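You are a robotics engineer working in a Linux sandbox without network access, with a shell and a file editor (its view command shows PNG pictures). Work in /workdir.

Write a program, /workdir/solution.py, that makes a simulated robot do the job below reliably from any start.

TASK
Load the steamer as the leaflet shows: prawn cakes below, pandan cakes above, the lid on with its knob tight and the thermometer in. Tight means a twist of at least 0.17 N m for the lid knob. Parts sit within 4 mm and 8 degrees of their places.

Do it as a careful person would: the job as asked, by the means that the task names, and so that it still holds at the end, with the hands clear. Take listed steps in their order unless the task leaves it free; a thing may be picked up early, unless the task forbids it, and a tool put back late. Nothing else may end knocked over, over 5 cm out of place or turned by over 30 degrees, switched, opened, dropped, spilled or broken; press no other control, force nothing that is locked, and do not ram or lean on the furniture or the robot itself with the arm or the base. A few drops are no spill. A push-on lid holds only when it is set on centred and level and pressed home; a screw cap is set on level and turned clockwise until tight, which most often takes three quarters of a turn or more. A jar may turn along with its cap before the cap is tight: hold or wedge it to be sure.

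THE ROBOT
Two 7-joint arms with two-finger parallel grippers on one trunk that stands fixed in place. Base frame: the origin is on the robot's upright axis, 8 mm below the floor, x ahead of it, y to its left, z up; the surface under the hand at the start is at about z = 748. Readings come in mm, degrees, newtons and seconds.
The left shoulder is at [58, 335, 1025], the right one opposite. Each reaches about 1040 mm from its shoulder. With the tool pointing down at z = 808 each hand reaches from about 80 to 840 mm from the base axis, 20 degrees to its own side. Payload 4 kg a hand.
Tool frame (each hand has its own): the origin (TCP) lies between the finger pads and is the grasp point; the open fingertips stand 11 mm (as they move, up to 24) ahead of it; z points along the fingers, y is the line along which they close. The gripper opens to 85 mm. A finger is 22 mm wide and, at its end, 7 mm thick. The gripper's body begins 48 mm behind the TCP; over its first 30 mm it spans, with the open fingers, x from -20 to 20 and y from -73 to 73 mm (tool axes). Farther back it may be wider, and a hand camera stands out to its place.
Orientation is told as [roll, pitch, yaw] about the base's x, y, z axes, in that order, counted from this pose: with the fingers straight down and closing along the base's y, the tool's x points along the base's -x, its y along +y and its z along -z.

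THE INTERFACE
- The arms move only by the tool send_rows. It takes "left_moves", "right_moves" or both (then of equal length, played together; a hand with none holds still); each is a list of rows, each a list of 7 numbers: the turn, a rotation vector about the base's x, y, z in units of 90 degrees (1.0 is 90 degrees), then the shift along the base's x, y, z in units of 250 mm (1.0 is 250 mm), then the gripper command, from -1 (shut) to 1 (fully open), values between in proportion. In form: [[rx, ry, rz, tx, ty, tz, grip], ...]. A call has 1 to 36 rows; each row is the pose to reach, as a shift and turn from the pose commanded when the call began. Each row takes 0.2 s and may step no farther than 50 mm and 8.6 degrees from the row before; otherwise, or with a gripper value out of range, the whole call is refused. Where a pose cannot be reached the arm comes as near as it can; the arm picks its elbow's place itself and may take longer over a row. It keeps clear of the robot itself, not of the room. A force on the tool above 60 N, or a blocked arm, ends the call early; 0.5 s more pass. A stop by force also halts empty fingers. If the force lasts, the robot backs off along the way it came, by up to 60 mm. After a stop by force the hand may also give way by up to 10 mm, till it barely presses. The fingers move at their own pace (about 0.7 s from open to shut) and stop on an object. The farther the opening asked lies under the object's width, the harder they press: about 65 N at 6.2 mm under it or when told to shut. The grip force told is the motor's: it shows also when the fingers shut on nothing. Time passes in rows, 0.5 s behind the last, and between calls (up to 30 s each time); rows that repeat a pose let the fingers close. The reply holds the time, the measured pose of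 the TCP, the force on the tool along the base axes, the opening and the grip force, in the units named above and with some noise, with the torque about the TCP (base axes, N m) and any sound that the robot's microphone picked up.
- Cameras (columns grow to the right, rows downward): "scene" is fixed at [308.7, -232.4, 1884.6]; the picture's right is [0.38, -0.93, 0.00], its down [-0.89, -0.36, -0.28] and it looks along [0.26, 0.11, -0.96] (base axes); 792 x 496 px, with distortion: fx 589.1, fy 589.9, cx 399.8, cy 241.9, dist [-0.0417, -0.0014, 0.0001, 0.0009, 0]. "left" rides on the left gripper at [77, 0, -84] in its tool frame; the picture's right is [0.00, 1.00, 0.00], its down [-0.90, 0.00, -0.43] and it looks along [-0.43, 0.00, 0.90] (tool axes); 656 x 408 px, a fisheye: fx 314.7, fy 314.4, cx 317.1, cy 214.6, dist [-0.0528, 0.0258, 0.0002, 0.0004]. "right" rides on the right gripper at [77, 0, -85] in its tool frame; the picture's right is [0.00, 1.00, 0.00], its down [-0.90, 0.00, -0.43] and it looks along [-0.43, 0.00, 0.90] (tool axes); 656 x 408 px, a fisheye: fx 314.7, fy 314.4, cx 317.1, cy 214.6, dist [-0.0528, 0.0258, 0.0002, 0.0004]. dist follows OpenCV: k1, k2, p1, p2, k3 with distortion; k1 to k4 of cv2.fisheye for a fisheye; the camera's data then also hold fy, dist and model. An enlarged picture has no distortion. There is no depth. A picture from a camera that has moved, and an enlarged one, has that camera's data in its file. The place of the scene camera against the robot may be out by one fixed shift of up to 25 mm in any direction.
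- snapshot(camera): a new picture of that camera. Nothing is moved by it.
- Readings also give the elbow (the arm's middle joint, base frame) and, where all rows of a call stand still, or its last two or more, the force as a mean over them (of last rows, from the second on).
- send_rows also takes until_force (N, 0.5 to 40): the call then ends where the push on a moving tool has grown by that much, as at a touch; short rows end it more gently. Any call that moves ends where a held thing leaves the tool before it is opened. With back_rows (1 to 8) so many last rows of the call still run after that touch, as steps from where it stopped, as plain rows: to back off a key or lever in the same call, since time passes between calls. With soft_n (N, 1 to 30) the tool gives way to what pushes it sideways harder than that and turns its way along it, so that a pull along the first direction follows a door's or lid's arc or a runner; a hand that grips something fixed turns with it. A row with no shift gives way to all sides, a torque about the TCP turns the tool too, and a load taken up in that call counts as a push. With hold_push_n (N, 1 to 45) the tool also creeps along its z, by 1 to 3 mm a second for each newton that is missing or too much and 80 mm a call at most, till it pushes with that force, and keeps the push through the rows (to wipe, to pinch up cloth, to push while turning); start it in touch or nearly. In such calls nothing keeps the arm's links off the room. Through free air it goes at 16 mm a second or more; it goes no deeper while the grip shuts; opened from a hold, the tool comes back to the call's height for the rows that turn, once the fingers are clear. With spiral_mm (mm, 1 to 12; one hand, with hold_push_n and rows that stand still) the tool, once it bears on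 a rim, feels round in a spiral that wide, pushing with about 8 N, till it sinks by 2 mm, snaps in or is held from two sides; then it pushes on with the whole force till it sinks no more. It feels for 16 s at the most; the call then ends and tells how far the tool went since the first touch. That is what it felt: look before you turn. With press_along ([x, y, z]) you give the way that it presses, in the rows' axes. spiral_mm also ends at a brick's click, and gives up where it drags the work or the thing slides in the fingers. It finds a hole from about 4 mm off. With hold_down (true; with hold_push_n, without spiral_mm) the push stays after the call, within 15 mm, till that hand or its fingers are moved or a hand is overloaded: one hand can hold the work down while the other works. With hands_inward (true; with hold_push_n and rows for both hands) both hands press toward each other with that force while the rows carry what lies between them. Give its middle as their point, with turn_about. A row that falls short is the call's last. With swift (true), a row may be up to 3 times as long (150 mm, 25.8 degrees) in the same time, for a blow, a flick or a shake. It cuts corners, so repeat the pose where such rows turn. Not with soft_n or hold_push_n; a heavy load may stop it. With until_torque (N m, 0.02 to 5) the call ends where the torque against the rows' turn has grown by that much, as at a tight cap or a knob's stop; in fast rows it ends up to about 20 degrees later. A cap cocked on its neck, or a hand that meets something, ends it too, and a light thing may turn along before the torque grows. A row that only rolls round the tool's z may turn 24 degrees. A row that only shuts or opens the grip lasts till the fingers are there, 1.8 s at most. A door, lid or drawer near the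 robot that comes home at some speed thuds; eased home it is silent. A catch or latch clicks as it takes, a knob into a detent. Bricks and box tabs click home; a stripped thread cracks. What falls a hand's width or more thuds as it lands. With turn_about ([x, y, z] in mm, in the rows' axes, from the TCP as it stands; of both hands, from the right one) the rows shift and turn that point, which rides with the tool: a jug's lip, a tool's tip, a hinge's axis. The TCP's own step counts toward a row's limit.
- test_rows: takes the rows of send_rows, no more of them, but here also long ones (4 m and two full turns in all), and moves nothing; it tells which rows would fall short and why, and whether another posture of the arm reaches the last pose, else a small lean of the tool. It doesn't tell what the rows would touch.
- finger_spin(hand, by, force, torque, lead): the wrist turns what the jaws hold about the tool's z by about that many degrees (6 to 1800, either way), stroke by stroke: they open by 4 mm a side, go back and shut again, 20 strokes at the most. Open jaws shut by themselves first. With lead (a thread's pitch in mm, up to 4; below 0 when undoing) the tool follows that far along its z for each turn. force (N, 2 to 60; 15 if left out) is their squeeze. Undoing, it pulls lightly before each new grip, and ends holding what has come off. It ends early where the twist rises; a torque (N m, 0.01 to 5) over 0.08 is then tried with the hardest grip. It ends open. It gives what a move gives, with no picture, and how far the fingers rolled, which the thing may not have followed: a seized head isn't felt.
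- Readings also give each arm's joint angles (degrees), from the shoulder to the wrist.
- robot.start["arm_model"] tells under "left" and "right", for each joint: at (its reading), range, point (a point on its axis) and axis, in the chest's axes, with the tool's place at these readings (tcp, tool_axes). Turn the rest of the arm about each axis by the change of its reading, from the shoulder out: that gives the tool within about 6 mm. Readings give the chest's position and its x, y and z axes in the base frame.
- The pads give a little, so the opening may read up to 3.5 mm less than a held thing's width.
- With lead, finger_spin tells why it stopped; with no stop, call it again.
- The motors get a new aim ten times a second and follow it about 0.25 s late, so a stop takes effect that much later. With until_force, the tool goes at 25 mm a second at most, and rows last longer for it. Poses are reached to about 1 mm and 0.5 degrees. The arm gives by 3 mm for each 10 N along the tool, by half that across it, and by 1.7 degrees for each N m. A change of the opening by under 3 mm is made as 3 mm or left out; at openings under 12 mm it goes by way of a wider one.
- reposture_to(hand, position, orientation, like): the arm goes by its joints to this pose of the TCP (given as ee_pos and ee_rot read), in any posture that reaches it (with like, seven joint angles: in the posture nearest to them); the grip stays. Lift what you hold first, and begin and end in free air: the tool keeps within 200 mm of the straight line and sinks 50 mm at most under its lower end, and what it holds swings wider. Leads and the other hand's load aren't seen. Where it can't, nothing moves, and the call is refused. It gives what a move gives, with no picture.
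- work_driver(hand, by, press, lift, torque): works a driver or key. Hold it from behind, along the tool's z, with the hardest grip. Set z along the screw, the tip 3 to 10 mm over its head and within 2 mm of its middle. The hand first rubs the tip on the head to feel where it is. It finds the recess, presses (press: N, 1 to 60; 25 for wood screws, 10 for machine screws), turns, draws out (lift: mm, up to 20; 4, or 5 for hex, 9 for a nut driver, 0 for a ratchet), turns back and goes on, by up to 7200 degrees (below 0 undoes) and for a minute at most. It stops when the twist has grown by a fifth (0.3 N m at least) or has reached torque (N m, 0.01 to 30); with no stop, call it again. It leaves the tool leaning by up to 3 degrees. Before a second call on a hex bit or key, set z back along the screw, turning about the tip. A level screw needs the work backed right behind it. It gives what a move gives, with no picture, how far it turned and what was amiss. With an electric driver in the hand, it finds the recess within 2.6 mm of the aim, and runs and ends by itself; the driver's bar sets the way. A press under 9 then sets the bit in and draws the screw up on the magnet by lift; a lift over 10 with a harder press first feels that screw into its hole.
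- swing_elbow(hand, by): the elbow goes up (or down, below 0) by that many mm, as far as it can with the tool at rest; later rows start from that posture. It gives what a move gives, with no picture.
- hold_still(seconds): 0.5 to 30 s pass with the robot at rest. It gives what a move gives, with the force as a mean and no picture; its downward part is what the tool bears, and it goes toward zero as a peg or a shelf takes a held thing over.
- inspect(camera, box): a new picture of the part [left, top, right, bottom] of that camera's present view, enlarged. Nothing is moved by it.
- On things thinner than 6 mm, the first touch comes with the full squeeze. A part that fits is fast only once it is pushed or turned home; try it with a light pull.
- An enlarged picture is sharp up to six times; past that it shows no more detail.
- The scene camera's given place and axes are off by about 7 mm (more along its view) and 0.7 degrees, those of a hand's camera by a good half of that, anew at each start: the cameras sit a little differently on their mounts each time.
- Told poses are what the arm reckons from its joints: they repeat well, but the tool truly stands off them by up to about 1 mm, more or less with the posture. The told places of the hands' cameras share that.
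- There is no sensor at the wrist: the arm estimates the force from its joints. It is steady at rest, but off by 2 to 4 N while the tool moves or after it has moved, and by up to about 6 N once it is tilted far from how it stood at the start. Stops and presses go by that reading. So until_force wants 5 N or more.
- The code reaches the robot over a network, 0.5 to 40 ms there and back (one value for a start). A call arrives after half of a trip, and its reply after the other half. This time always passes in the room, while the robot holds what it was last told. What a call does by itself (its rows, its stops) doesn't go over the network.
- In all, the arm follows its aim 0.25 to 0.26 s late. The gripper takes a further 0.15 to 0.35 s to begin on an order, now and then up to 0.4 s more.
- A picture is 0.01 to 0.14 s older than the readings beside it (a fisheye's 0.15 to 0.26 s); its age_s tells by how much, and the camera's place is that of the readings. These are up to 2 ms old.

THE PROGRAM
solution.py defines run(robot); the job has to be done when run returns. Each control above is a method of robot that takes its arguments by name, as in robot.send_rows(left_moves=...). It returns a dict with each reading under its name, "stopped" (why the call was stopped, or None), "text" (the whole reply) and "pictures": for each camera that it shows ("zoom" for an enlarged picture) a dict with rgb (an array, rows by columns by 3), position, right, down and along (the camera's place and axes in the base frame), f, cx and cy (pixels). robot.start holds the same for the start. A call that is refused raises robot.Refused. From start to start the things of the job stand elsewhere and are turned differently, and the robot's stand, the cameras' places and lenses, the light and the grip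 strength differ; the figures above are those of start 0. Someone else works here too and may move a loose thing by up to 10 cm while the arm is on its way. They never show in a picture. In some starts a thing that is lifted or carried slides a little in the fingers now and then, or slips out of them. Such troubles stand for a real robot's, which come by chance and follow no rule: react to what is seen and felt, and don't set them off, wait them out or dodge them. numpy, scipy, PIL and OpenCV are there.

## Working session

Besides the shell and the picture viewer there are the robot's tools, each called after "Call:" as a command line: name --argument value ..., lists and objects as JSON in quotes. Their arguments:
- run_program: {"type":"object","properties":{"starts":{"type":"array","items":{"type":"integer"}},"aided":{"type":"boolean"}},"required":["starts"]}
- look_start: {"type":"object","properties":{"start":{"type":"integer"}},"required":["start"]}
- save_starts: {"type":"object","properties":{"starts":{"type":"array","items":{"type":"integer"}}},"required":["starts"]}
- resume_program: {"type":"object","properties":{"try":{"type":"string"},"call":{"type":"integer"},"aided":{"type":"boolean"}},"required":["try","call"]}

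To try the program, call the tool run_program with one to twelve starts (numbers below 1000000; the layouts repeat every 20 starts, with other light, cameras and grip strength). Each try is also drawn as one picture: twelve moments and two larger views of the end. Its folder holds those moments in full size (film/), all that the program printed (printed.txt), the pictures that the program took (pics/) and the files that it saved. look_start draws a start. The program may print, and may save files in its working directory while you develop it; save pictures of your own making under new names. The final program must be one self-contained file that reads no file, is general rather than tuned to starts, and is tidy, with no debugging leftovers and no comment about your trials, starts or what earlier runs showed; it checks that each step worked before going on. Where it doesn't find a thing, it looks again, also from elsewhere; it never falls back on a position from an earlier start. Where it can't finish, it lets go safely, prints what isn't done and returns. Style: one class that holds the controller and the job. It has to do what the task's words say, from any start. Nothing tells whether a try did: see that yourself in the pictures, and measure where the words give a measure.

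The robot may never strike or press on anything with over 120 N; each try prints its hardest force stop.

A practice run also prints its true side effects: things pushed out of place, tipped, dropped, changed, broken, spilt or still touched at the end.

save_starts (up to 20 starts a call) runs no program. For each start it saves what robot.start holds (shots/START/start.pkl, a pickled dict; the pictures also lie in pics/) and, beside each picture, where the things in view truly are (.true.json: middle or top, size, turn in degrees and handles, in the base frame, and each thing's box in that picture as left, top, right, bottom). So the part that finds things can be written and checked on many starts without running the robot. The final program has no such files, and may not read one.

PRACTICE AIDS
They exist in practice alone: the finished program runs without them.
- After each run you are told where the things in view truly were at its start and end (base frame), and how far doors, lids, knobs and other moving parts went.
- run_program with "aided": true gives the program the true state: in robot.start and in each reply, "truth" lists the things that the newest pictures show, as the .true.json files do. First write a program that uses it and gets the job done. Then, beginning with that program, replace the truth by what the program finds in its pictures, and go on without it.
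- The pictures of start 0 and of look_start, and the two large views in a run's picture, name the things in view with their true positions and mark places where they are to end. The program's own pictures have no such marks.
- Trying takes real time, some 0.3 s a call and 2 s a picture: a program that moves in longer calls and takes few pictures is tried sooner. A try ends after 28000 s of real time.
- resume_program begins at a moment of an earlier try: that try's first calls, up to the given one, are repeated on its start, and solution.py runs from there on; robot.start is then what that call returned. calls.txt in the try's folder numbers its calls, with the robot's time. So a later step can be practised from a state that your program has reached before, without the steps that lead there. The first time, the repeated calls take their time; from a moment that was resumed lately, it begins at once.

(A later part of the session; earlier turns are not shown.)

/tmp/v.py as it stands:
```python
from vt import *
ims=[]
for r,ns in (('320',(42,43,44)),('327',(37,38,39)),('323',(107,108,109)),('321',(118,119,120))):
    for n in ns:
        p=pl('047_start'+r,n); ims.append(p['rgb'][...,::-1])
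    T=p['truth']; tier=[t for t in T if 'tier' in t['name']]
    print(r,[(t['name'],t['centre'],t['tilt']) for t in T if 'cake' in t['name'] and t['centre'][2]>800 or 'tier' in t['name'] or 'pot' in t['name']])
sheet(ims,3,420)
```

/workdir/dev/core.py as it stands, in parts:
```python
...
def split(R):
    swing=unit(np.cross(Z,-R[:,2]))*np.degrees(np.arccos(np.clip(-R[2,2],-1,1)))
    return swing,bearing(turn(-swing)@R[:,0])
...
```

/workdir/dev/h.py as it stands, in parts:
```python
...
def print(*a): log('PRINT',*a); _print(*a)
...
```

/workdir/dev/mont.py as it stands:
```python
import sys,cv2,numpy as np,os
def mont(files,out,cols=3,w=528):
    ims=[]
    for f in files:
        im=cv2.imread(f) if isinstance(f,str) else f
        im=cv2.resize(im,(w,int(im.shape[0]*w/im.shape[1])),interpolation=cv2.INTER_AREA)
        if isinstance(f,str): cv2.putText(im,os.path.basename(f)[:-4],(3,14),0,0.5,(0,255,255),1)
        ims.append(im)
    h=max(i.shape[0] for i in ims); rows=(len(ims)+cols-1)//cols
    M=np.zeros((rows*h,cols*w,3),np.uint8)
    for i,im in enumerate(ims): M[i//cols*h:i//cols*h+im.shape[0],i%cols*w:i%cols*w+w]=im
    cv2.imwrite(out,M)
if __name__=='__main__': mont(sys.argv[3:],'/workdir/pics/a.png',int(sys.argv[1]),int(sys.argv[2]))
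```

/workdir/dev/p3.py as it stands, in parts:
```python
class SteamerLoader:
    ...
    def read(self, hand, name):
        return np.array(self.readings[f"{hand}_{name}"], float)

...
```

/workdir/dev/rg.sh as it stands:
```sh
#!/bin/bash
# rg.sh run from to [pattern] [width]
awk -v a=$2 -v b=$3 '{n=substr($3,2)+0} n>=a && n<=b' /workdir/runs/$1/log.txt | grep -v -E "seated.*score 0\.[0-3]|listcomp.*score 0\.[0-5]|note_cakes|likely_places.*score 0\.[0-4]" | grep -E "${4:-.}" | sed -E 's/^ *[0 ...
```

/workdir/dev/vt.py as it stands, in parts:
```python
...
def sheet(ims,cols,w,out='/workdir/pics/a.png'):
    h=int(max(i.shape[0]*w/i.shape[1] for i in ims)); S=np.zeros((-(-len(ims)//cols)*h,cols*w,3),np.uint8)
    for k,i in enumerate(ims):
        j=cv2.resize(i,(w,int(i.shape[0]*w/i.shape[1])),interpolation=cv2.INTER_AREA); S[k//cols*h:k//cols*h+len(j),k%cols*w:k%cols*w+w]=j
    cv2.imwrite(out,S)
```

```bash
cd /workdir && cat > dev/probe.py <<'EOF'
def run(robot):
    T={}
    for c in('scene','left','right'):
        for t in robot.snapshot(camera=c)['truth']: T[t['name'],tuple(t['centre'])]=t
    p=[t for t in T.values() if t['name']=='steamer pot'][0]['centre']
    print('; '.join('%s %s y%d t%d'%(t['name'].replace('steamer ','')[:6],[int(a-b) for a,b in zip(t['centre'],p)],t['yaw'],t['tilt']) for t in T.values() if abs(t['centre'][0]-p[0])<80 and abs(t['centre'][1]-p[1])<80))
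    print({k:v for k,v in robot.start.items() if k.endswith(('opening','contact_force'))})
    raise SystemExit
EOF
sed -i '/raise SystemExit/d' dev/probe.py; cp dev/probe.py solution.py; cd dev; export OMP_NUM_THREADS=1; python3 u17.py 061 | cut -c1-330
```

```text
402 #2531 close! {'The steamer is loaded.': 1}
403 #432 feel0 #735 close! {'the lower tier slipped out of the left hand': 1, 'the prawn cake 7 is not where it was': 1, 'The steamer is loaded.': 1}
404 #646 lift0 #721 close #745 close #1106 close #1953 lift1 #2237 close {'The steamer is loaded.': 1}
406 #1550 close #2739 lift0 {'stopped in row 2 (right hand): the held thing': 1, 'The steamer is loaded.': 1}
407 #592 lift2 #640 close #1178 close! #1323 close {'the lid is not where it was': 1, 'stopped in row 1 (right hand): the force on t': 1, 'The steamer is loaded.': 1}
408 #308 close #1629 lift0 #1631 drop! #2444 drop! #2710 drop! {'The steamer is loaded.': 1}
409 #1657 st! {'the pandan cake 1 slipped out of the right ha': 1, 'The steamer is loaded.': 1}
410 {'the prawn cake 5 slipped out of the left hand': 1, 'the pandan cake 2 is not where it was': 1, 'The steamer is loaded.': 1}
411 #478 lift0 #746 close! #945 close! #1072 close! #1213 lift2 #1626 lift0 #1719 st! #2260 lift0 {'stopped in row 1 (right hand): the held thing': 1, 'The steamer is loaded.': 1}
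412 #493 lift1! {'The steamer is loaded.': 1}
414 #777 feel1 #965 lift0! #1023 feel1 #1110 close #1213 lift0! #1354 close {'stopped in row 1 (right hand): the force on t': 1, 'The steamer is loaded.': 1}
417 #1393 close #1796 close #1991 close #2358 lift2 #2408 close {'the upper tier is not where it was': 1, 'The steamer is loaded.': 1}
close rm24 0/617  ro0 20!!!!!!/629
down00 ro36.1 0/47  lm0.2 0/47  lm0.3 0/47  lo44.4 0/47
down01 ro36.1 0/50  lm0.2 0/50  lm0.3 0/50  lo44.4 0/50
down10 ro36.1 0/62  lm0.2 0/62  lm0.3 0/62  lo44.4 0/62
down11 ro36.1 0/52  lm0.2 0/52  lm0.3 0/53  lo44.4 0/53
drop ro36 3!!!/413
feel0 lm0 0/97  lturn_by_feel0 1/1593  ro19 0/97
feel1 lm0 0/117  lturn_by_feel0 0/1913  ro19 2/117
free0 lo0 0/65  lo30 0/42  lo44 0/42  lm0 0/59  lm30 0/42  lm44 0/42  lm48 0/65
free1 lo0 0/68  lo30 0/14  lo44 0/14  lm0 0/66  lm30 0/14  lm44 0/14  lm48 0/68
free2 lo0 0/81  lo30 0/28  lo44 0/28  lm0 0/77  lm30 0/28  lm44 0/28  lm48 0/81
lift0 rm0.1 8!!/214
lift1 rm0.1 2!/199  rm0.2 0/199
lift2 rm0.1 3/214  rm0.2 0/214
st rm48.1 0/107  rm48.2 0/107  ro30.3 0/107  rm30.4 0/107  rm30.5 0/107  rm30.6 0/107  rm30.7 2!!/107  ro48.8 0/107  rrelease48.9 0/107
```

Call:
resume_program --try "065_start506" --call 329 --aided true

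```text
start 506: the program ran to its end; ended at 588 s after 3 calls; force stops 0; side effects: steam lid is still touched; picture: runs/066_start506/film.png
truly, at the start (base frame, mm): steamer pot middle [515.0, 9.0, 783.0], turned -90.0 degrees; steamer tier middle [621.0, 226.0, 768.0], turned -88.0 degrees; prawn rice cake middle [374.0, 446.0, 758.0], turned -43.0 degrees; prawn rice cake middle [383.0, 305.0, 758.0], turned 136.0 degrees; prawn rice cake middle [464.0, 408.0, 758.0], turned -153.0 degrees; prawn rice cake middle [479.0, 329.0, 758.0], turned -1.0 degrees; prawn rice cake middle [586.0, 380.0, 758.0], turned 133.0 degrees; steamer tier middle [561.0, -233.0, 768.0], turned -90.0 degrees; pandan rice cake middle [570.0, 466.0, 758.0], turned 149.0 degrees; pandan rice cake middle [359.0, 170.0, 758.0], turned -104.0 degrees; pandan rice cake middle [467.0, 198.0, 758.0], turned -17.0 degrees; pandan rice cake middle [692.0, 55.0, 758.0], turned 103.0 degrees; pandan rice cake middle [391.0, -259.0, 758.0], turned 69.0 degrees; steamer lid middle [436.0, -511.0, 771.0], turned -167.0 degrees; thermometer middle [692.0, -430.0, 756.0], turned 29.0 degrees; lid knob middle [392.0, -187.0, 757.0], turned 75.0 degrees
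truly, at the end (base frame, mm): steamer pot middle [514.0, 11.0, 783.0], turned -90.0 degrees; steamer tier middle [515.0, 9.0, 836.0], turned -90.0 degrees; steamer tier middle [516.0, 8.0, 874.0], turned -91.0 degrees; steamer lid middle [516.0, 7.0, 917.0], turned -86.0 degrees; thermometer middle [692.0, -430.0, 756.0], turned 29.0 degrees; lid knob middle [516.0, 8.0, 947.0], turned 110.0 degrees; steamer leaflet middle [867.0, 36.0, 878.0], turned -90.0 degrees; thermometer rest middle [612.0, -431.0, 762.0], turned -90.0 degrees
pot [0, 0, 0] y-90 t0; tier [1, -2, 53] y-90 t0; prawn  [-16, -51, 50] y-92 t0; prawn  [-51, -1, 50] y112 t0; prawn  [43, 30, 50] y-130 t0; prawn  [-15, 48, 50] y-73 t0; prawn  [44, -34, 50] y96 t0; tier [2, -3, 91] y-91 t0; pandan [-14, 48, 88] y133 t0; pandan [39, -20, 94] y-150 t0; pandan [-52, -1, 88] y12 t0; pandan [47, 28, 88] y74 t0; pandan [-15, -52, 88] y115 t0; lid [2, -4, 134] y-86 t1; lid kn [2, -3, 164] y110 t1
{'left_contact_force': [0.5, 0.9, 0.4], 'left_opening': 48.3, 'right_contact_force': [0.8, -0.2, -4.5], 'right_opening': 15.6}
```

Call:
resume_program --try "065_start511" --call 343 --aided true

```text
start 511: the program ran to its end; ended at 618 s after 3 calls; force stops 0; side effects: steam lid is still touched; steam knob is still touched; picture: runs/067_start511/film.png
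truly, at the start (base frame, mm): steamer pot middle [498.0, 5.0, 780.0], turned -92.0 degrees; steamer tier middle [597.0, 260.0, 765.0], turned -93.0 degrees; prawn rice cake middle [446.0, 255.0, 755.0], turned -145.0 degrees; prawn rice cake middle [676.0, 423.0, 755.0], turned -2.0 degrees; prawn rice cake middle [424.0, 452.0, 755.0], turned -135.0 degrees; prawn rice cake middle [346.0, 196.0, 755.0], turned -95.0 degrees; prawn rice cake middle [328.0, 471.0, 755.0], turned -32.0 degrees; steamer tier middle [591.0, -220.0, 765.0], turned -85.0 degrees; pandan rice cake middle [400.0, 360.0, 755.0], turned 51.0 degrees; pandan rice cake middle [423.0, 166.0, 755.0], turned 124.0 degrees; pandan rice cake middle [542.0, 456.0, 755.0], turned -12.0 degrees; pandan rice cake middle [352.0, -154.0, 755.0], turned -96.0 degrees; pandan rice cake middle [410.0, -282.0, 755.0], turned -165.0 degrees; steamer lid middle [409.0, -453.0, 768.0], turned 10.0 degrees; thermometer middle [777.0, -288.0, 763.0], turned -57.0 degrees; lid knob middle [566.0, -490.0, 753.0], turned -61.0 degrees
truly, at the end (base frame, mm): steamer pot middle [497.0, 5.0, 780.0], turned -93.0 degrees; steamer tier middle [495.0, 5.0, 833.0], turned -93.0 degrees; steamer tier middle [494.0, 3.0, 871.0], turned -95.0 degrees; steamer lid middle [495.0, 3.0, 914.0], turned -91.0 degrees; thermometer middle [777.0, -288.0, 763.0], turned -57.0 degrees; lid knob middle [495.0, 3.0, 940.0], turned -22.0 degrees; steamer leaflet middle [809.0, 9.0, 874.0], turned -90.0 degrees; thermometer rest middle [587.0, -425.0, 759.0], turned -90.0 degrees
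pot [0, 0, 0] y-93 t0; tier [-2, 0, 53] y-93 t0; prawn  [41, -34, 50] y-172 t0; prawn  [-15, 50, 50] y-29 t0; prawn  [43, 28, 50] y-42 t0; prawn  [-55, 3, 50] y-86 t0; prawn  [-23, -49, 50] y-76 t0; tier [-3, -2, 91] y-95 t0; pandan [33, -37, 90] y-11 t38; pandan [-57, 6, 90] y129 t34; pandan [-14, 51, 88] y-26 t0; pandan [-45, -42, 94] y-94 t0; pandan [42, 27, 88] y-146 t0; lid [-2, -2, 134] y-91 t1; lid kn [-2, -2, 160] y-22 t1
{'left_contact_force': [-1.1, -0.4, 2.4], 'left_opening': 34.8, 'right_contact_force': [-1.5, -0.8, -2.9], 'right_opening': 15.9}
```

```bash
cd /workdir/dev; export OMP_NUM_THREADS=1; cat u15.py; python3 u18.py 061 | cut -c1-200; for d in ../runs/061*; do grep -m1 STATE $d/log.txt | python3 -c "
import sys
l=sys.stdin.read(); x=eval(l.split('STATE')[1]); print('$d'[-3:],[(t[0][8:],t[4]) for t in x[3] if 'steamer' in t[0]])"; done
```

```text
import sys,glob,collections,numpy as np
def parse(l):
    tag,kind,v,L=eval(l.split('STATE',1)[1]); A=lambda n:np.array([t[1:6] for t in L if t[0].startswith(n)],float).reshape(-1,5)
    return tag,kind+str(v),dict(pot=A('steamer pot'),tier=A('steamer tier'),lid=A('steamer lid'),prawn=A('prawn'),pandan=A('pandan'))
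def ch(a,b,c):
    out=[]
    for x in a:
        d=np.linalg.norm(b[:,:3]-x[:3],axis=1)
        if len(d) and d.min()<25:
            y=b[d.argmin()]-x; y[3]=(y[3]+180)%360-180
            out.append((np.degrees(np.arctan2(*(x-c)[1::-1]))//10,y))
    return out
f=lambda o:' '.join('%d:(%s)'%(a*10,','.join('%d'%v for v in y)) for a,y in sorted(o,key=lambda t:t[0]) if abs(y).max()>1.5)
for D in sorted(sum((glob.glob('/workdir/runs/'+a+'*') for a in sys.argv[1:]),[])):
    prev=None
    for l in open(D+'/log.txt'):
        if ' STATE ' in l:
            tag,kind,d=parse(l)
            if prev and len(d['pot']) and max([0,*prev['pandan'][:,4]])<3:
                c={k:ch(prev[k],d[k],d['pot'][0]) for k in d}
                if any(abs(y[3])>2.5 or abs(y[4])>2 for k in('prawn','pandan') for a,y in c[k]):
                    g=lambda y:','.join('%d'%v for v in y)
                    print(D[-3:],l.split()[2],kind,tag,'lid',g(c['lid'][0][1]),'t2',g(c['tier'][-1][1][[0,1,3]]),'| up',f(c['pandan']),'| low',f(c['prawn']))
            prev=d
402 46 1.0 mean move [ 0.4 -0.   0.   0.2  0. ] sd [0.7 0.3 0.  0.6 0. ] e [-0.1 -0.  -0.1]
403 49 1.0 mean move [-0.6  0.   0.  -0.3  0. ] sd [0.6 0.3 0.  0.6 0. ] e [ 0.  -0.   0.1]
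404 48 4.0 mean move [ 0.  -0.   0.1  0.2  0. ] sd [0.7 0.4 0.5 0.9 0.1] e [-0.   0.1 -0. ]
406 61 1.0 mean move [0.3 0.  0.  0.1 0. ] sd [0.6 0.  0.1 0.5 0.1] e [-0. -0. -0.]
407 55 3.0 mean move [0.3 0.1 0.1 0.3 0.1] sd [0.6 0.3 0.5 0.6 0.2] e [-0.   0.   0.2]
408 57 1.0 mean move [-0.3  0.   0.  -0.2  0. ] sd [0.6 0.2 0.  0.4 0. ] e [-0.  0. -0.]
409 61 0.0 mean move [0.1 0.  0.  0.1 0. ] sd [0.5 0.3 0.1 0.4 0.1] e [ 0.   0.1 -0. ]
410 60 0.0 mean move [0.2 0.1 0.  0.1 0. ] sd [0.5 0.2 0.  0.3 0. ] e [ 0.  0. -0.]
411 43 3.0 mean move [-0.   0.   0.  -0.1  0. ] sd [0.7 0.2 0.2 0.7 0.2] e [-0. -0.  0.]
412 42 0.0 mean move [0.5 0.  0.  0.6 0. ] sd [0.5 0.3 0.  0.5 0. ] e [-0.3  0.  -0. ]
414 52 2.0 mean move [0.1 0.  0.  0.  0. ] sd [0.7 0.3 0.  0.7 0. ] e [-0.  -0.   0.3]
417 55 4.0 mean move [ 0.4 -0.   0.   0.1  0. ] sd [0.8 0.4 0.  0.9 0. ] e [ 0.   0.1 -0.1]
[[402.    1.    1.    1.   -1.   -1.   -2.   -2.    0.    0.    2.    0.   -0.4   0.1  -1.4]
 [403.    1.    1.   -1.    1.   -1.    1.   -3.    0.    0.    2.    0.   -0.   -0.6  -0.3]
 [404.    1.    0.   -2.    0.    0.   -1.   -2.   -1.    1.    3.    0.   -1.   -0.4  -1. ]
 [404.    1.    0.    2.    0.   -1.   -1.    0.    1.    1.    0.    0.    0.6   0.2  -0.6]
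 [404.    1.    0.    1.    0.    0.   -2.   -2.   -2.    3.    5.    1.    1.3  -0.2   3. ]
 [404.    1.    0.    0.   -1.    0.   -2.    1.   -1.    1.   -1.    0.   -0.6   0.7   0.4]
 [406.    1.    0.   -1.    0.    0.   -2.    1.    0.    1.   -1.    1.    0.1  -0.6  -0.1]
 [407.    1.    0.    0.   -1.    0.    0.   -2.    1.    1.    2.    1.    0.1   0.7   1. ]
 [407.    1.    1.    1.   -1.    1.   -2.   -1.    1.    3.    1.    1.   -0.9   1.3   2.2]
 [407.    1.    0.    1.    0.   -1.    2.   -1.    0.    2.    1.    1.    0.2   0.2   1. ]
 [408.    1.    0.   -1.    2.   -2.   -1.   -1.   -1.    0.    0.    0.   -0.3   0.4  -0.2]
 [411.    1.    1.   -1.    1.    1.   -1.    0.    0.    0.   -1.    0.   -0.6  -0.1  -0.4]
 [411.    1.    1.    0.    0.    1.   -1.    3.   -1.    0.   -4.    0.   -0.6  -0.3  -0.8]
 [411.    1.    1.    1.   -1.    1.    1.    0.    0.    0.    0.    0.    0.    0.2  -0.9]
 [414.    1.    0.   -1.   -1.   -1.   -1.    3.    0.    0.   -4.    0.   -0.8  -0.1   0.7]
 [414.    1.    0.   -1.    1.   -2.   -1.    0.   -1.    0.    0.    0.   -0.3   0.    0.5]
 [417.    1.    0.    1.    0.   -1.   -2.   -2.   -1.    0.    3.    0.    0.   -0.3  -0.6]
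 [417.    1.    0.   -2.    0.    2.    0.    4.   -2.    0.   -4.    0.   -0.5   0.3  -0.9]
 [417.    1.    0.   -1.   -1.    1.    0.    2.    0.    0.   -2.    0.   -0.5   0.2  -0.2]
 [417.    1.    0.    0.    0.    0.   -1.   -1.   -1.    0.    2.    0.   -0.1  -0.2   0. ]]
pre [(np.float64(0.0), 2, 187), (np.float64(1.0), 6, 253), (np.float64(1.4), 8, 112), (np.float64(2.0), 3, 30), (np.float64(2.2), 1, 43), (np.float64(2.8), 0, 3), (np.float64(3.0), 0, 1)]
post [(np.float64(0.0), 1, 131), (np.float64(1.0), 3, 279), (np.float64(1.4), 6, 108), (np.float64(2.0), 4, 56), (np.float64(2.2), 6, 52), (np.float64(2.8), 0, 1), (np.float64(3.0), 0, 1), (np.float64
move [(np.float64(0.0), 2, 375), (np.float64(1.0), 4, 215), (np.float64(1.4), 4, 22), (np.float64(2.0), 2, 8), (np.float64(2.2), 3, 3), (np.float64(2.8), 1, 1), (np.float64(3.0), 2, 2), (np.float64(3.
402 [('pot', -88.0), ('tier', -88.0), ('tier', -88.0), ('lid', -85.0)]
403 [('pot', -87.0), ('tier', -159.0), ('tier', -87.0), ('lid', -88.0)]
404 [('pot', -85.0), ('tier', -85.0), ('tier', -85.0), ('lid', -84.0)]
406 [('pot', -90.0), ('tier', -90.0), ('tier', -91.0), ('lid', -85.0)]
407 [('pot', -94.0), ('tier', -167.0), ('tier', -94.0), ('lid', -94.0)]
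408 [('pot', -92.0), ('tier', -164.0), ('tier', -92.0), ('lid', -93.0)]
409 [('pot', -85.0), ('tier', -85.0), ('tier', -85.0), ('lid', -86.0)]
410 [('pot', 96.0), ('tier', -84.0), ('tier', -84.0), ('lid', -84.0)]
411 [('pot', -92.0), ('tier', -92.0), ('tier', -91.0), ('lid', -87.0)]
412 [('pot', -93.0), ('tier', -21.0), ('tier', -93.0), ('lid', -95.0)]
414 [('pot', -84.0), ('tier', 61.0), ('tier', -84.0), ('lid', -82.0)]
417 [('pot', -86.0), ('tier', -86.0), ('tier', -15.0), ('lid', -88.0)]
```

Call:
resume_program --try "065_start506" --call 326 --aided true

```text
start 506: the program ran to its end; ended at 585 s after 3 calls; force stops 0; side effects: none; picture: runs/068_start506/film.png
truly, at the start (base frame, mm): steamer pot middle [515.0, 9.0, 783.0], turned -90.0 degrees; steamer tier middle [621.0, 226.0, 768.0], turned -88.0 degrees; prawn rice cake middle [374.0, 446.0, 758.0], turned -43.0 degrees; prawn rice cake middle [383.0, 305.0, 758.0], turned 136.0 degrees; prawn rice cake middle [464.0, 408.0, 758.0], turned -153.0 degrees; prawn rice cake middle [479.0, 329.0, 758.0], turned -1.0 degrees; prawn rice cake middle [586.0, 380.0, 758.0], turned 133.0 degrees; steamer tier middle [561.0, -233.0, 768.0], turned -90.0 degrees; pandan rice cake middle [570.0, 466.0, 758.0], turned 149.0 degrees; pandan rice cake middle [359.0, 170.0, 758.0], turned -104.0 degrees; pandan rice cake middle [467.0, 198.0, 758.0], turned -17.0 degrees; pandan rice cake middle [692.0, 55.0, 758.0], turned 103.0 degrees; pandan rice cake middle [391.0, -259.0, 758.0], turned 69.0 degrees; steamer lid middle [436.0, -511.0, 771.0], turned -167.0 degrees; thermometer middle [692.0, -430.0, 756.0], turned 29.0 degrees; lid knob middle [392.0, -187.0, 757.0],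 turned 75.0 degrees
truly, at the end (base frame, mm): steamer pot middle [515.0, 10.0, 783.0], turned -90.0 degrees; steamer tier middle [516.0, 9.0, 836.0], turned -90.0 degrees; steamer tier middle [515.0, 8.0, 874.0], turned -90.0 degrees; steamer lid middle [514.0, 9.0, 915.0], turned -85.0 degrees; thermometer middle [692.0, -430.0, 756.0], turned 29.0 degrees; lid knob middle [514.0, 9.0, 945.0], turned 111.0 degrees; steamer leaflet middle [867.0, 36.0, 878.0], turned -90.0 degrees; thermometer rest middle [612.0, -431.0, 762.0], turned -90.0 degrees
pot [0, 0, 0] y-90 t0; tier [1, -1, 53] y-90 t0; prawn  [-17, -50, 50] y-92 t0; prawn  [-52, 0, 50] y112 t0; prawn  [43, 31, 50] y-130 t0; prawn  [-15, 50, 50] y-74 t0; prawn  [43, -33, 50] y96 t0; tier [0, -2, 91] y-90 t0; pandan [-16, 48, 88] y135 t0; pandan [40, -30, 91] y-137 t35; pandan [-54, -1, 88] y7 t0; pandan [44, 28, 88] y68 t0; pandan [-17, -52, 88] y114 t0; lid [-1, -1, 132] y-85 t0; lid kn [-1, -1, 162] y111 t0
{'left_contact_force': [0.5, 1.1, 0.4], 'left_opening': 48.3, 'right_contact_force': [0.5, 0.1, -0.1], 'right_opening': 23.7}
```

```bash
cd /workdir; for r in 506 511; do awk '$1>=228 && $1<=300' runs/065_start$r/calls.txt | awk '{printf "%s:%s%s ", $1,$2,($4=="send_rows"?"":"["substr($4,1,4)"]")}'; echo; echo; done; ls runs/065_start506/pics/*.png | xargs -n1 basename | tr '\n' ' ' | sed 's/.png//g' | tail -c 900; echo; dev/rg.sh 064_start419 281 340 "" 190 | tail -42
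```

```text
228:405.2 229:407.1 230:408.2 231:409.5 232:409.6[insp] 233:414.2 234:418.2 235:418.2[insp] 236:422.2[insp] 237:424.9 238:424.9[insp] 239:430.8 240:430.8[insp] 241:438.0 242:438.0[snap] 243:440.8 244:440.8[snap] 245:445.4 246:445.4[snap] 247:447.7 248:447.7[insp] 249:456.2 250:456.2[snap] 251:457.5 252:459.2 253:460.7 254:461.8 255:467.0 256:467.0[snap] 257:468.2 258:470.0 259:471.5 260:472.8 261:475.3 262:475.3[insp] 263:482.3 264:482.3[snap] 265:483.6 266:485.3 267:486.6 268:487.7 269:489.2 270:489.2[snap] 271:490.5 272:492.4 273:493.8 274:495.1 275:497.4 276:497.4[insp] 277:504.4 278:504.4[snap] 279:504.7[insp] 280:507.5 281:507.5[insp] 282:510.0 283:510.0[snap] 284:514.7 285:514.7[snap] 286:515.0[insp] 287:515.1[insp] 288:520.3 289:520.3[snap] 290:520.7[insp] 291:520.7[insp] 292:520.8[insp] 293:520.9[insp] 294:524.9 295:524.9[insp] 296:529.1 297:529.1[insp] 298:529.2[snap] 299:531.9 300:531.9[insp] 

228:404.0 229:404.1[insp] 230:408.5 231:412.6 232:412.6[insp] 233:416.0[insp] 234:417.9 235:418.0[insp] 236:422.1 237:422.1[insp] 238:428.8 239:428.9[snap] 240:431.6 241:431.7[snap] 242:436.2 243:436.3[snap] 244:438.3 245:438.3[insp] 246:448.0 247:448.0[snap] 248:449.3 249:451.0 250:452.5 251:453.6 252:458.4 253:458.4[snap] 254:459.7 255:461.4 256:462.9 257:464.3 258:467.0 259:467.0[insp] 260:474.0 261:474.0[snap] 262:477.0 263:477.0[snap] 264:477.3[insp] 265:480.2 266:480.2[insp] 267:482.5 268:482.5[insp] 269:482.6[snap] 270:485.9 271:485.9[insp] 272:487.2 273:488.9 274:490.3 275:491.4 276:496.1 277:496.1[insp] 278:496.4[snap] 279:497.5 280:499.2 281:500.3 282:501.6 283:506.2 284:506.2[insp] 285:512.2 286:512.2[insp] 287:520.0 288:525.1 289:526.0 290:526.0[insp] 291:529.0 292:530.2 293:530.3[insp] 294:536.5 295:538.2 296:539.3 297:540.0 298:540.7 299:542.2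 300:544.0 

_zoom 089_left 096_zoom 097_left 102_zoom 105_left 112_zoom 113_left 118_zoom 121_left 127_zoom 128_left 134_zoom 136_left 143_zoom 144_left 150_zoom 152_left 159_zoom 160_left 165_zoom 169_zoom 170_zoom 172_zoom 174_zoom 177_zoom 179_right 186_right 192_zoom 195_right 201_zoom 202_right 207_zoom 210_right 216_zoom 217_right 222_zoom 226_left 232_zoom 233_left 239_zoom 241_left 247_zoom 248_left 254_zoom 256_left 262_zoom 263_left 269_zoom 272_zoom 273_zoom 275_zoom 278_zoom 280_right 282_right 284_right 286_zoom 289_right 295_right 301_zoom 304_right 310_right 316_zoom 318_right 319_zoom 321_zoom 324_right 326_right 327_zoom 328_zoom 330_right 331_zoom 332_zoom 333_zoom 334_zoom 336_zoom 338_zoom 339_right 341_zoom 348_zoom 349_right 355_zoom 359_zoom 364_zoom 367_zoom 450_zoom 461_zoom 463_right 464_zoom 465_zoom 466_zoom 467_zoom 469_zoom 471_zoom 472_right 475_zoom 481_zoom 489_zoom 
#313 r travel<travel [525.9 -143.7 1059.4] h85 l25 e [0.4 -0.8 0.5] 0.3 F [0.3 0.5 0.7] M-0.23 o 85.2 0.0 j [-5 23 -18 82 -19 70 80] 
#314 PIC 101 right look_at_large
#314 fit fit_turned lid [526.4 -111.2 881.9] yaw -0.0 tilt 0.1 score 0.71 ERR [0.4 0.8 0.9] yaw 87.0 ttilt 0
#314 locate look_at_large lid [526.5 -110.8 881.9] yaw -87.8 tilt 1.0 score 0.84 ERR [0.6 1.7 0.9] yaw -0.8 ttilt 0
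#314 fit fit_turned lid [526.4 -111.2 881.8] yaw 0.4 tilt 0.1 score 0.71 ERR [0.3 0.8 0.8] yaw 87.4 ttilt 0
#314 STEP 8 set_knob
#315 r travel<travel [629.4 -350.3 1018.8] h-1 l25 e [0.3 -0.4 0.1] 0.3 F [-0.2 0.3 1.3] M-0.02 o 85.2 0.0 j [6 21 11 92 -8 43 7] 
#316 PIC 102 right sweep
#316 locate likely_places lid knob [716.5 -501 737.4] yaw 0.0 tilt 0.0 score 0.91 ERR [0.5 2 0.4] yaw 0.0 ttilt 0
#316 locate likely_places lid knob [650.8 -674.1 737.4] yaw 0.0 tilt 0.0 score 0.85 ERR [-65.2 -171.1 0.4] yaw 0.0 ttilt 0
#316 locate likely_places lid knob [547.9 -795.3 737.4] yaw 0.0 tilt 0.0 score 0.61 ERR [-168.1 -292.3 0.4] yaw 0.0 ttilt 0
#317 PIC 103 right likely_places
#317 locate likely_places lid knob [715.6 -501.8 737.4] yaw 0.0 tilt 0.0 score 0.93 ERR [-0.4 1.2 0.4] yaw 0.0 ttilt 0
#318 PIC 104 right likely_places
#318 locate likely_places lid knob [651 -675.9 737.4] yaw 0.0 tilt 0.0 score 0.50 ERR [-65 -172.9 0.4] yaw 0.0 ttilt 0
#319 PIC 105 right likely_places
#320 r travel<travel [685 -494.1 871.1] h-14 l25 e [0.7 -0.2 0.4] 0.2 F [-0.8 0.3 0.4] M-0.01 o 85.2 0.1 j [-9 40 10 89 -15 27 13] 
#321 PIC 106 right look_at_small
#321 locate look_at_small lid knob [715.9 -503.1 737.4] yaw 0.0 tilt 0.0 score 0.92 ERR [-0.1 -0.1 0.4] yaw 0.0 ttilt 0
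#322 r travel<travel [694.5 -425.6 833.8] h-74 l50 e [0.3 -0 0.1] 0.2 F [-2.2 -0.1 1.8] M0.33 o 85.2 0.0 j [43 74 67 77 -18 46 -75] 
#323 PIC 107 right look_at_small
#323 fit look_at_small lid knob [715.5 -502.1 737.4] yaw -0.0 tilt 0.0 score 0.94 ERR [-0.5 0.9 0.4] yaw 0.0 ttilt 0
#324 PIC 108 right set_knob
#325 r unwind<make_ready [520.2 -300.7 1110.2] h0 l0 e [0.2 -0.7 0.2] 0.3 F [-0.2 0.3 1.1] M-0.11 o 85.2 0.1 j [30 23 42 71 -15 91 10] 
#327 r travel<travel [715.7 -503.2 815.7] h-12 l0 e [-0.2 -0.1 -0.6] 0.2 F [0.3 -0.3 0.9] M-0.09 o 50.4 0.0 j [-10 64 14 43 -13 75 8] 
#328 PIC 109 right grasp
#328 fit grasp lid knob [716.3 -504 737.4] yaw -0.0 tilt 0.0 score 0.91 ERR [0.3 -1 0.4] yaw 0.0 ttilt 0
#329 r move<grasp [716.1 -504.2 797.9] h-12 l0 e [-0.2 -0.2 -0.4] 0.2 F [-0.4 0.6 1] M-0.02 o 50.4 0.0 j [-10 65 14 43 -13 73 8] 
#330 r move<grasp [716.2 -504.6 768.5] h-12 l0 e [-0.1 -0.6 0.2] 0.2 F [0 -0.3 0.7] M-0.05 o 50.4 0.2 j [-11 67 14 45 -13 70 9] 
#331 r move<set_opening [716.2 -504.6 768.6] h-12 l0 e [-0.1 -0.6 0.3] 0.2 F [-0.2 -0.3 0.3] M-0.05 o 34.8 20.3 j [-10 67 14 45 -13 70 9] 
#332 r move<grasp [716.1 -504.4 792] h-12 l0 e [-0.2 -0.4 -0.3] 0.2 F [0.4 0.5 -0.9] M-0.24 o 34.8 20.3 j [-11 65 14 44 -13 72 8] 
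#333 r travel<travel [526.9 -112.1 983.1] h24 l0 e [0.1 -0.8 -0] 0.1 F [1 -0.3 0] M-0.09 o 34.8 20.3 j [28 31 5 76 -3 73 1] 
#334 PIC 110 right regard
#334 fit in_fingers lid knob [527.2 -112.3 951.5] yaw 36.0 tilt 0.3 score 0.81 ERR [1.1 -0.4 -0.5] yaw 0.0 ttilt 0
#334 fit in_fingers lid knob [528.2 -111.7 952.5] yaw 36.0 tilt 1.2 score 0.82 ERR [2 0.2 0.5] yaw 0.0 ttilt 0
#335 PIC 111 right carry
#335 fit steady_top lid [525.9 -111.7 881.4] yaw -87.8 tilt 0.0 score 0.72 ERR [-0.1 0.3 0.4] yaw -0.8 ttilt 0
#336 r move<seat [525.8 -111.7 969.5] h24 l1 e [0 -0.3 0] 0.2 F [1.2 -0.1 0.9] M0.03 o 34.8 20.6 j [28 32 5 78 -3 72 2] 
#337 r move<seat [526.1 -111.9 956.5] h24 l1 e [0.3 -0.5 1] 0.3 F [0.6 -0.7 3.2] M-0.09 o 34.8 20.2 j [28 32 5 79 -3 70 2] 
#338 r move<set_opening [526.1 -112.2 955.3] h24 l1 e [0.3 -0.8 -0.2] 0.3 F [0.3 -0.1 1.7] M-0.03 o 48.0 0.0 j [28 32 5 79 -3 70 2] 
#339 r move<release [525.3 -111.8 991.9] h24 l1 e [-0.5 -0.4 0.4] 0.3 F [1.4 -0.2 1.2] M-0.30 o 48.0 0.0 j [28 31 5 75 -3 75 1] 
#340 r travel<travel [470.3 -72.8 995.3] h-34 l50 e [-0.1 -0.5 0.4] 0.3 F [-2.9 0.6 0.6] M-0.08 o 84.8 0.1 j [86 32 37 102 38 56 -111] 
```

```bash
cd /workdir/dev; export OMP_NUM_THREADS=1; python3 - <<'EOF'
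from vt import *
R='/workdir/runs/065_start506/pics/'
sheet([cv2.imread(R+n+'.png') for n in '278_zoom 286_zoom 289_right 295_right 301_zoom 304_right 310_right 316_zoom'.split()],4,400)
EOF
```

```text
(no output)
```

View /workdir/pics/a.png

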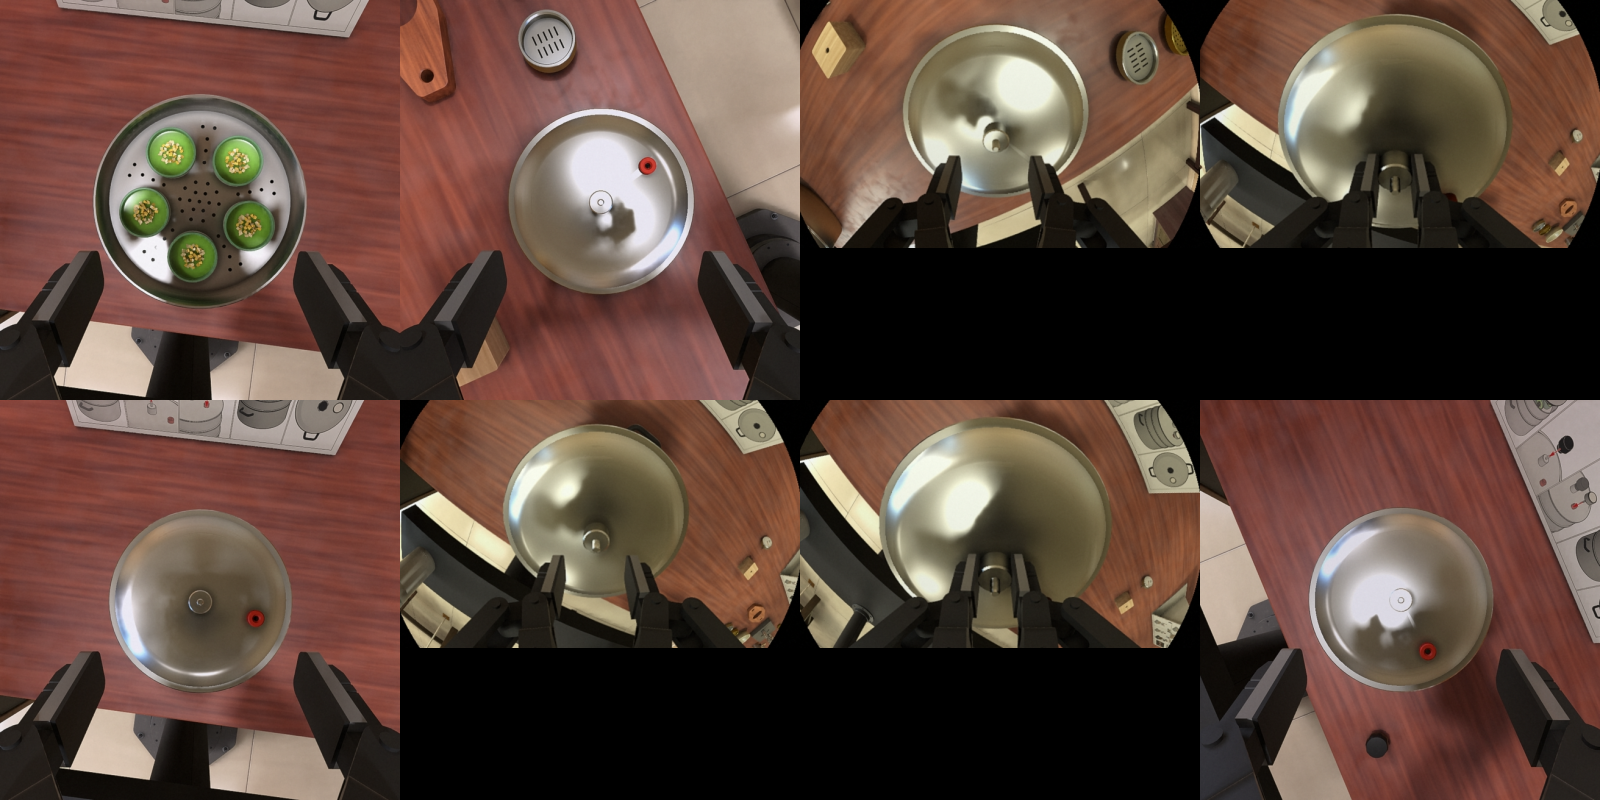

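Call:
resume_program --try "065_start506" --call 264 --aided true

```text
start 506: the program ran to its end; ended at 482 s after 3 calls; force stops 0; side effects: none; picture: runs/069_start506/film.png
truly, at the start (base frame, mm): steamer pot middle [515.0, 9.0, 783.0], turned -90.0 degrees; steamer tier middle [621.0, 226.0, 768.0], turned -88.0 degrees; prawn rice cake middle [374.0, 446.0, 758.0], turned -43.0 degrees; prawn rice cake middle [383.0, 305.0, 758.0], turned 136.0 degrees; prawn rice cake middle [464.0, 408.0, 758.0], turned -153.0 degrees; prawn rice cake middle [479.0, 329.0, 758.0], turned -1.0 degrees; prawn rice cake middle [586.0, 380.0, 758.0], turned 133.0 degrees; steamer tier middle [561.0, -233.0, 768.0], turned -90.0 degrees; pandan rice cake middle [570.0, 466.0, 758.0], turned 149.0 degrees; pandan rice cake middle [359.0, 170.0, 758.0], turned -104.0 degrees; pandan rice cake middle [467.0, 198.0, 758.0], turned -17.0 degrees; pandan rice cake middle [692.0, 55.0, 758.0], turned 103.0 degrees; pandan rice cake middle [391.0, -259.0, 758.0], turned 69.0 degrees; steamer lid middle [436.0, -511.0, 771.0], turned -167.0 degrees; thermometer middle [692.0, -430.0, 756.0], turned 29.0 degrees; lid knob middle [392.0, -187.0, 757.0], turned 75.0 degrees
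truly, at the end (base frame, mm): steamer pot middle [515.0, 9.0, 783.0], turned -90.0 degrees; steamer tier middle [516.0, 9.0, 836.0], turned -90.0 degrees; steamer tier middle [515.0, 9.0, 874.0], turned -90.0 degrees; steamer lid middle [515.0, 10.0, 915.0], turned -99.0 degrees; thermometer middle [692.0, -430.0, 756.0], turned 29.0 degrees; lid knob middle [392.0, -187.0, 757.0], turned 75.0 degrees; steamer leaflet middle [867.0, 36.0, 878.0], turned -90.0 degrees
pot [0, 0, 0] y-90 t0; tier [1, 0, 53] y-90 t0; prawn  [-16, -51, 50] y-92 t0; prawn  [-52, 0, 50] y111 t0; prawn  [43, 31, 50] y-130 t0; prawn  [-15, 50, 50] y-74 t0; prawn  [43, -32, 50] y96 t0; tier [0, 0, 91] y-90 t0; pandan [-16, 51, 88] y137 t0; pandan [42, -31, 88] y-136 t0; pandan [-53, 0, 88] y7 t0; pandan [43, 32, 88] y75 t0; pandan [-17, -50, 88] y116 t0; lid [0, 1, 132] y-99 t0
{'left_contact_force': [0.0, 0.7, 1.0], 'left_opening': 54.5, 'right_contact_force': [-0.4, 0.3, -0.1], 'right_opening': 40.5}
```

Call:
resume_program --try "065_start511" --call 295 --aided true

```text
start 511: the program ran to its end; ended at 538 s after 3 calls; force stops 0; side effects: none; picture: runs/070_start511/film.png
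truly, at the start (base frame, mm): steamer pot middle [498.0, 5.0, 780.0], turned -92.0 degrees; steamer tier middle [597.0, 260.0, 765.0], turned -93.0 degrees; prawn rice cake middle [446.0, 255.0, 755.0], turned -145.0 degrees; prawn rice cake middle [676.0, 423.0, 755.0], turned -2.0 degrees; prawn rice cake middle [424.0, 452.0, 755.0], turned -135.0 degrees; prawn rice cake middle [346.0, 196.0, 755.0], turned -95.0 degrees; prawn rice cake middle [328.0, 471.0, 755.0], turned -32.0 degrees; steamer tier middle [591.0, -220.0, 765.0], turned -85.0 degrees; pandan rice cake middle [400.0, 360.0, 755.0], turned 51.0 degrees; pandan rice cake middle [423.0, 166.0, 755.0], turned 124.0 degrees; pandan rice cake middle [542.0, 456.0, 755.0], turned -12.0 degrees; pandan rice cake middle [352.0, -154.0, 755.0], turned -96.0 degrees; pandan rice cake middle [410.0, -282.0, 755.0], turned -165.0 degrees; steamer lid middle [409.0, -453.0, 768.0], turned 10.0 degrees; thermometer middle [777.0, -288.0, 763.0], turned -57.0 degrees; lid knob middle [566.0, -490.0, 753.0], turned -61.0 degrees
truly, at the end (base frame, mm): steamer pot middle [498.0, 5.0, 780.0], turned -92.0 degrees; steamer tier middle [498.0, 4.0, 833.0], turned -91.0 degrees; steamer tier middle [496.0, 4.0, 871.0], turned -91.0 degrees; steamer lid middle [496.0, 5.0, 912.0], turned -93.0 degrees; thermometer middle [777.0, -288.0, 763.0], turned -57.0 degrees; lid knob middle [496.0, 5.0, 941.0], turned -62.0 degrees; steamer leaflet middle [809.0, 9.0, 874.0], turned -90.0 degrees; thermometer rest middle [587.0, -425.0, 759.0], turned -90.0 degrees
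pot [0, 0, 0] y-92 t0; tier [0, -1, 53] y-91 t0; prawn  [41, -34, 50] y-171 t0; prawn  [-16, 50, 50] y-28 t0; prawn  [43, 29, 50] y-41 t0; prawn  [-54, 0, 50] y-85 t0; prawn  [-18, -51, 50] y-69 t0; tier [-2, -1, 91] y-91 t0; pandan [41, -33, 88] y15 t0; pandan [-55, -1, 88] y135 t0; pandan [-17, 49, 88] y-25 t0; pandan [-19, -52, 88] y-61 t0; pandan [41, 30, 88] y-142 t0; lid [-2, 0, 132] y-93 t0; lid kn [-2, 0, 161] y-62 t0
{'left_contact_force': [0.0, 0.5, 0.4], 'left_opening': 48.1, 'right_contact_force': [-2.3, -0.1, 1.5], 'right_opening': 24.0}
```

```bash
cd /workdir/dev; export OMP_NUM_THREADS=1; cat u16.py; python3 u16.py 057 | cut -c1-250; for v in 2 3 4; do [ -f p3_v$v.py ] && echo v$v $(grep -c "hold_lid" p3_v$v.py); done; cd ..; dev/rg.sh 061_start411 740 750 "move|play" 200; dev/rg.sh 061_start407 1172 1182 "move|play" 200; grep -h "force on t" runs/061_start407/log.txt runs/061_start414/log.txt | grep -v changed | cut -c1-330
```

```text
import sys; a=sys.argv[1:]; sys.argv=sys.argv[:1]
from u15 import *
for D in sorted(sum((glob.glob('/workdir/runs/'+x+'*') for x in a),[])):
    prev=None; out=collections.defaultdict(list)
    for l in open(D+'/log.txt'):
        if ' STATE ' in l:
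            tag,kind,d=parse(l)
            if prev and len(d['pot']) and max([0,*prev['pandan'][:,4]])<3 and prev['lid'][0,4]<3:
                c={k:ch(prev[k],d[k],d['pot'][0]) for k in d}
                ev=any(abs(y[3])>2.5 or abs(y[4])>2 for k in('prawn','pandan') for _,y in c[k])
                out[tag in('held','lift')].append(((prev['lid'][0,3]-prev['tier'][-1,3]+180)%360-180,ev))
            prev=d
    for k in(True,False):
        C=collections.Counter(y for y,e in out[k]); E=collections.Counter(y for y,e in out[k] if e)
        if C: print(D[-12:],'lift ' if k else 'other',' '.join('%d:%s%d'%(y,'%d/'%E[y] if E[y] else '',C[y]) for y in sorted(C)))
057_start400 lift  -9:2 -7:1 -1:1 0:1 1:2 2:1 4:1
057_start400 other -9:2 -7:1 0:2 1:2 2:1 4:1
057_start402 lift  -3:1 -1:1 0:6 1:2 2:1 3:4 4:2 5:1
057_start402 other -3:1 -2:3 -1:2 0:11 1:1 2:3 3:4 4:2 5:1
057_start403 lift  -9:1 -3:1/1 -1:1 0:1/10 1:1/3 3:2/2
057_start403 other -9:1 -6:1/2 -2:2 -1:8 0:1/8 1:4 3:2
057_start404 lift  -3:1 -2:1 -1:5 0:1/5 1:4 2:1 4:1/1
057_start404 other -3:6 -2:5 -1:7 0:6 1:1/4
057_start409 lift  0:7 1:1/8 2:3
057_start409 other -3:3 -2:4 -1:1 0:7 1:7 2:6
057_start410 lift  -5:1 -2:1 -1:5 0:1/4 1:1/1 2:1/3 3:1/3
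057_start410 other -5:1 -3:1 -2:4 -1:8 0:7 1:1 2:1 3:5
057_start411 lift  -2:1/1 -1:4 0:1/3 1:3 2:2 3:1/2 4:1 8:1
057_start411 other -3:1/2 -2:1 -1:9 0:5 1:3 2:1 3:3 8:1
057_start412 lift  1:1 3:3 4:3 5:1 6:2
057_start412 other 1:1/1 2:1 3:2 4:4 5:1 6:1 7:1/1
057_start414 lift  -4:1/1
v2 0
v3 2
v4 2
#740 l play<round_knob [497.6 2.7 977.1] h63 l0 e [-0.5 -0.4 -0.3] 0.2 F [0.5 -1.3 0.5] M0.07 o 48.5 0.0 j [71 54 83 72 -54 95 -63] GIVE [-0.3 -0] -0.3 S1450
#742 r play<travel [493.9 -63.5 955] h-93 l55 e [-0.6 0.5 -0.3] 0.6 F [-0.1 1.5 1.4] M0.44 o 24.5 0.0 j [-3 33 -7 110 -68 57 -46] 
#743 r play<move [494 -64.2 933.4] h-93 l55 e [-0.5 -0.2 0.1] 0.6 F [-0.7 0.9 -0.8] M0.36 o 24.5 0.0 j [-3 35 -7 111 -70 56 -42] 
#745 r play<move [493.9 -64.1 932.9] h-93 l55 e [-0.6 -0.1 -0.4] 0.4 F [0.4 0.3 -2.2] M0.37 o 16.0 46.5 j [-3 35 -7 110 -70 56 -42] 
#747 r play<hold_lid [493.8 -64.3 936.6] h-93 l55 e [-0.7 -0.3 -0.2] 0.5 F [0.2 3.3 -1.9] M0.25 o 16.0 46.3 j [-3 35 -7 110 -70 56 -42] 
#749 r play<move [494.9 -65.1 936.1] h-93 l55 e [-0.6 -0.1 -0.7] 0.4 F [-0.3 3.4 -2.5] M0.43 o 16.0 46.9 j [-3 35 -7 110 -69 56 -42] 
#1172 l play<round_knob [555 -4.1 980.3] h66 l0 e [0.1 0 0.5] 0.3 F [0.3 -2.1 0.7] M0.24 o 48.0 0.2 j [60 55 72 57 -51 96 -72] GIVE [0.4 -0.3] -0.1 S1451
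#1174 r play<travel [549.3 -71.5 958.4] h-95 l55 e [0 -0.4 0.7] 0.4 F [0.7 -1.4 -0.6] M-0.07 o 23.8 0.0 j [1 36 1 100 -68 63 -51] 
#1175 r play<move [548.8 -71.4 936.1] h-95 l55 e [-0.5 -0.3 0.4] 0.4 F [0.9 -1.5 0.2] M-0.10 o 23.8 0.0 j [2 39 2 101 -70 62 -47] 
#1177 r play<move [548.4 -69.8 937.9] h-95 l55 e [-0.9 1.3 2.2] 0.6 F [0.7 1.9 2.1] M-0.42 o 16.0 75.0 j [2 39 2 100 -69 62 -48] 
#1179 r play<move [549.2 -71.1 937.9] h-95 l55 e [-0.1 -0 -1.3] 0.6 F [0.5 0.2 -3.1] M-0.02 o 16.0 75.1 j [2 39 2 100 -69 62 -48] 
#1181 r play<move [548.5 -70.3 938.8] h-95 l55 e [0.2 -0.2 -0.4] 0.5 F [1.6 -1.5 -4] M-0.04 o 16.0 75.0 j [2 38 2 101 -69 62 -48] 
1929  1770 #1322 r play<move [549.3 -70.1 936.7] h-94 l55 e [0.2 0.2 1. ] 0.4 F [-0.8 -2.5  3.3] M-0.27 o 16.0 75.1 j [  2  39   1 100 -69  62 -48] stopped in row 1 (right hand): the force on the tool passed its limit at 60 N (the readings are from after the 
1929  1770 #1323 PRINT Setback: stopped in row 1 (right hand): the force on the tool passed its limit at 60 N (the readings are from after the stop); the commanded pose is now the measured one
1929  1770 #1323 TRACE ['persist', 'tighten1', 'hold_lid', 'set_opening', 'move', 'play', 'play', 'play'] stopped in row 1 (right hand): the force on the tool passed its limit at 60 N (the readings are from after the stop); the commanded pose is now the measured one
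1938  1772 #1327 TRACE ['persist', 'tighten1', 'hold_lid', 'set_opening', 'move', 'play', 'play', 'play'] stopped in row 1 (right hand): the force on the tool passed its limit at 60 N (the readings are from after the stop); the commanded pose is now the measured one
1838  1576 #1161 r play<move [581.6  34.7 923. ] h-89 l55 e [ 0.3 -0.4  0.7] 0.9 F [ 2.1  1.  -0.7] M0.60 o 16.0 67.7 j [  9  47  -5  86 -66  58 -57] stopped in row 1 (right hand): the force on the tool passed its limit at 60 N (the readings are from after the 
1840  1576 #1162 PRINT Setback: stopped in row 1 (right hand): the force on the tool passed its limit at 60 N (the readings are from after the stop); the commanded pose is now the measured one
1840  1576 #1162 TRACE ['persist', 'tighten1', 'hold_lid', 'set_opening', 'move', 'play', 'play', 'play'] stopped in row 1 (right hand): the force on the tool passed its limit at 60 N (the readings are from after the stop); the commanded pose is now the measured one
1847  1579 #1166 TRACE ['persist', 'tighten1', 'hold_lid', 'set_opening', 'move', 'play', 'play', 'play'] stopped in row 1 (right hand): the force on the tool passed its limit at 60 N (the readings are from after the stop); the commanded pose is now the measured one
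```

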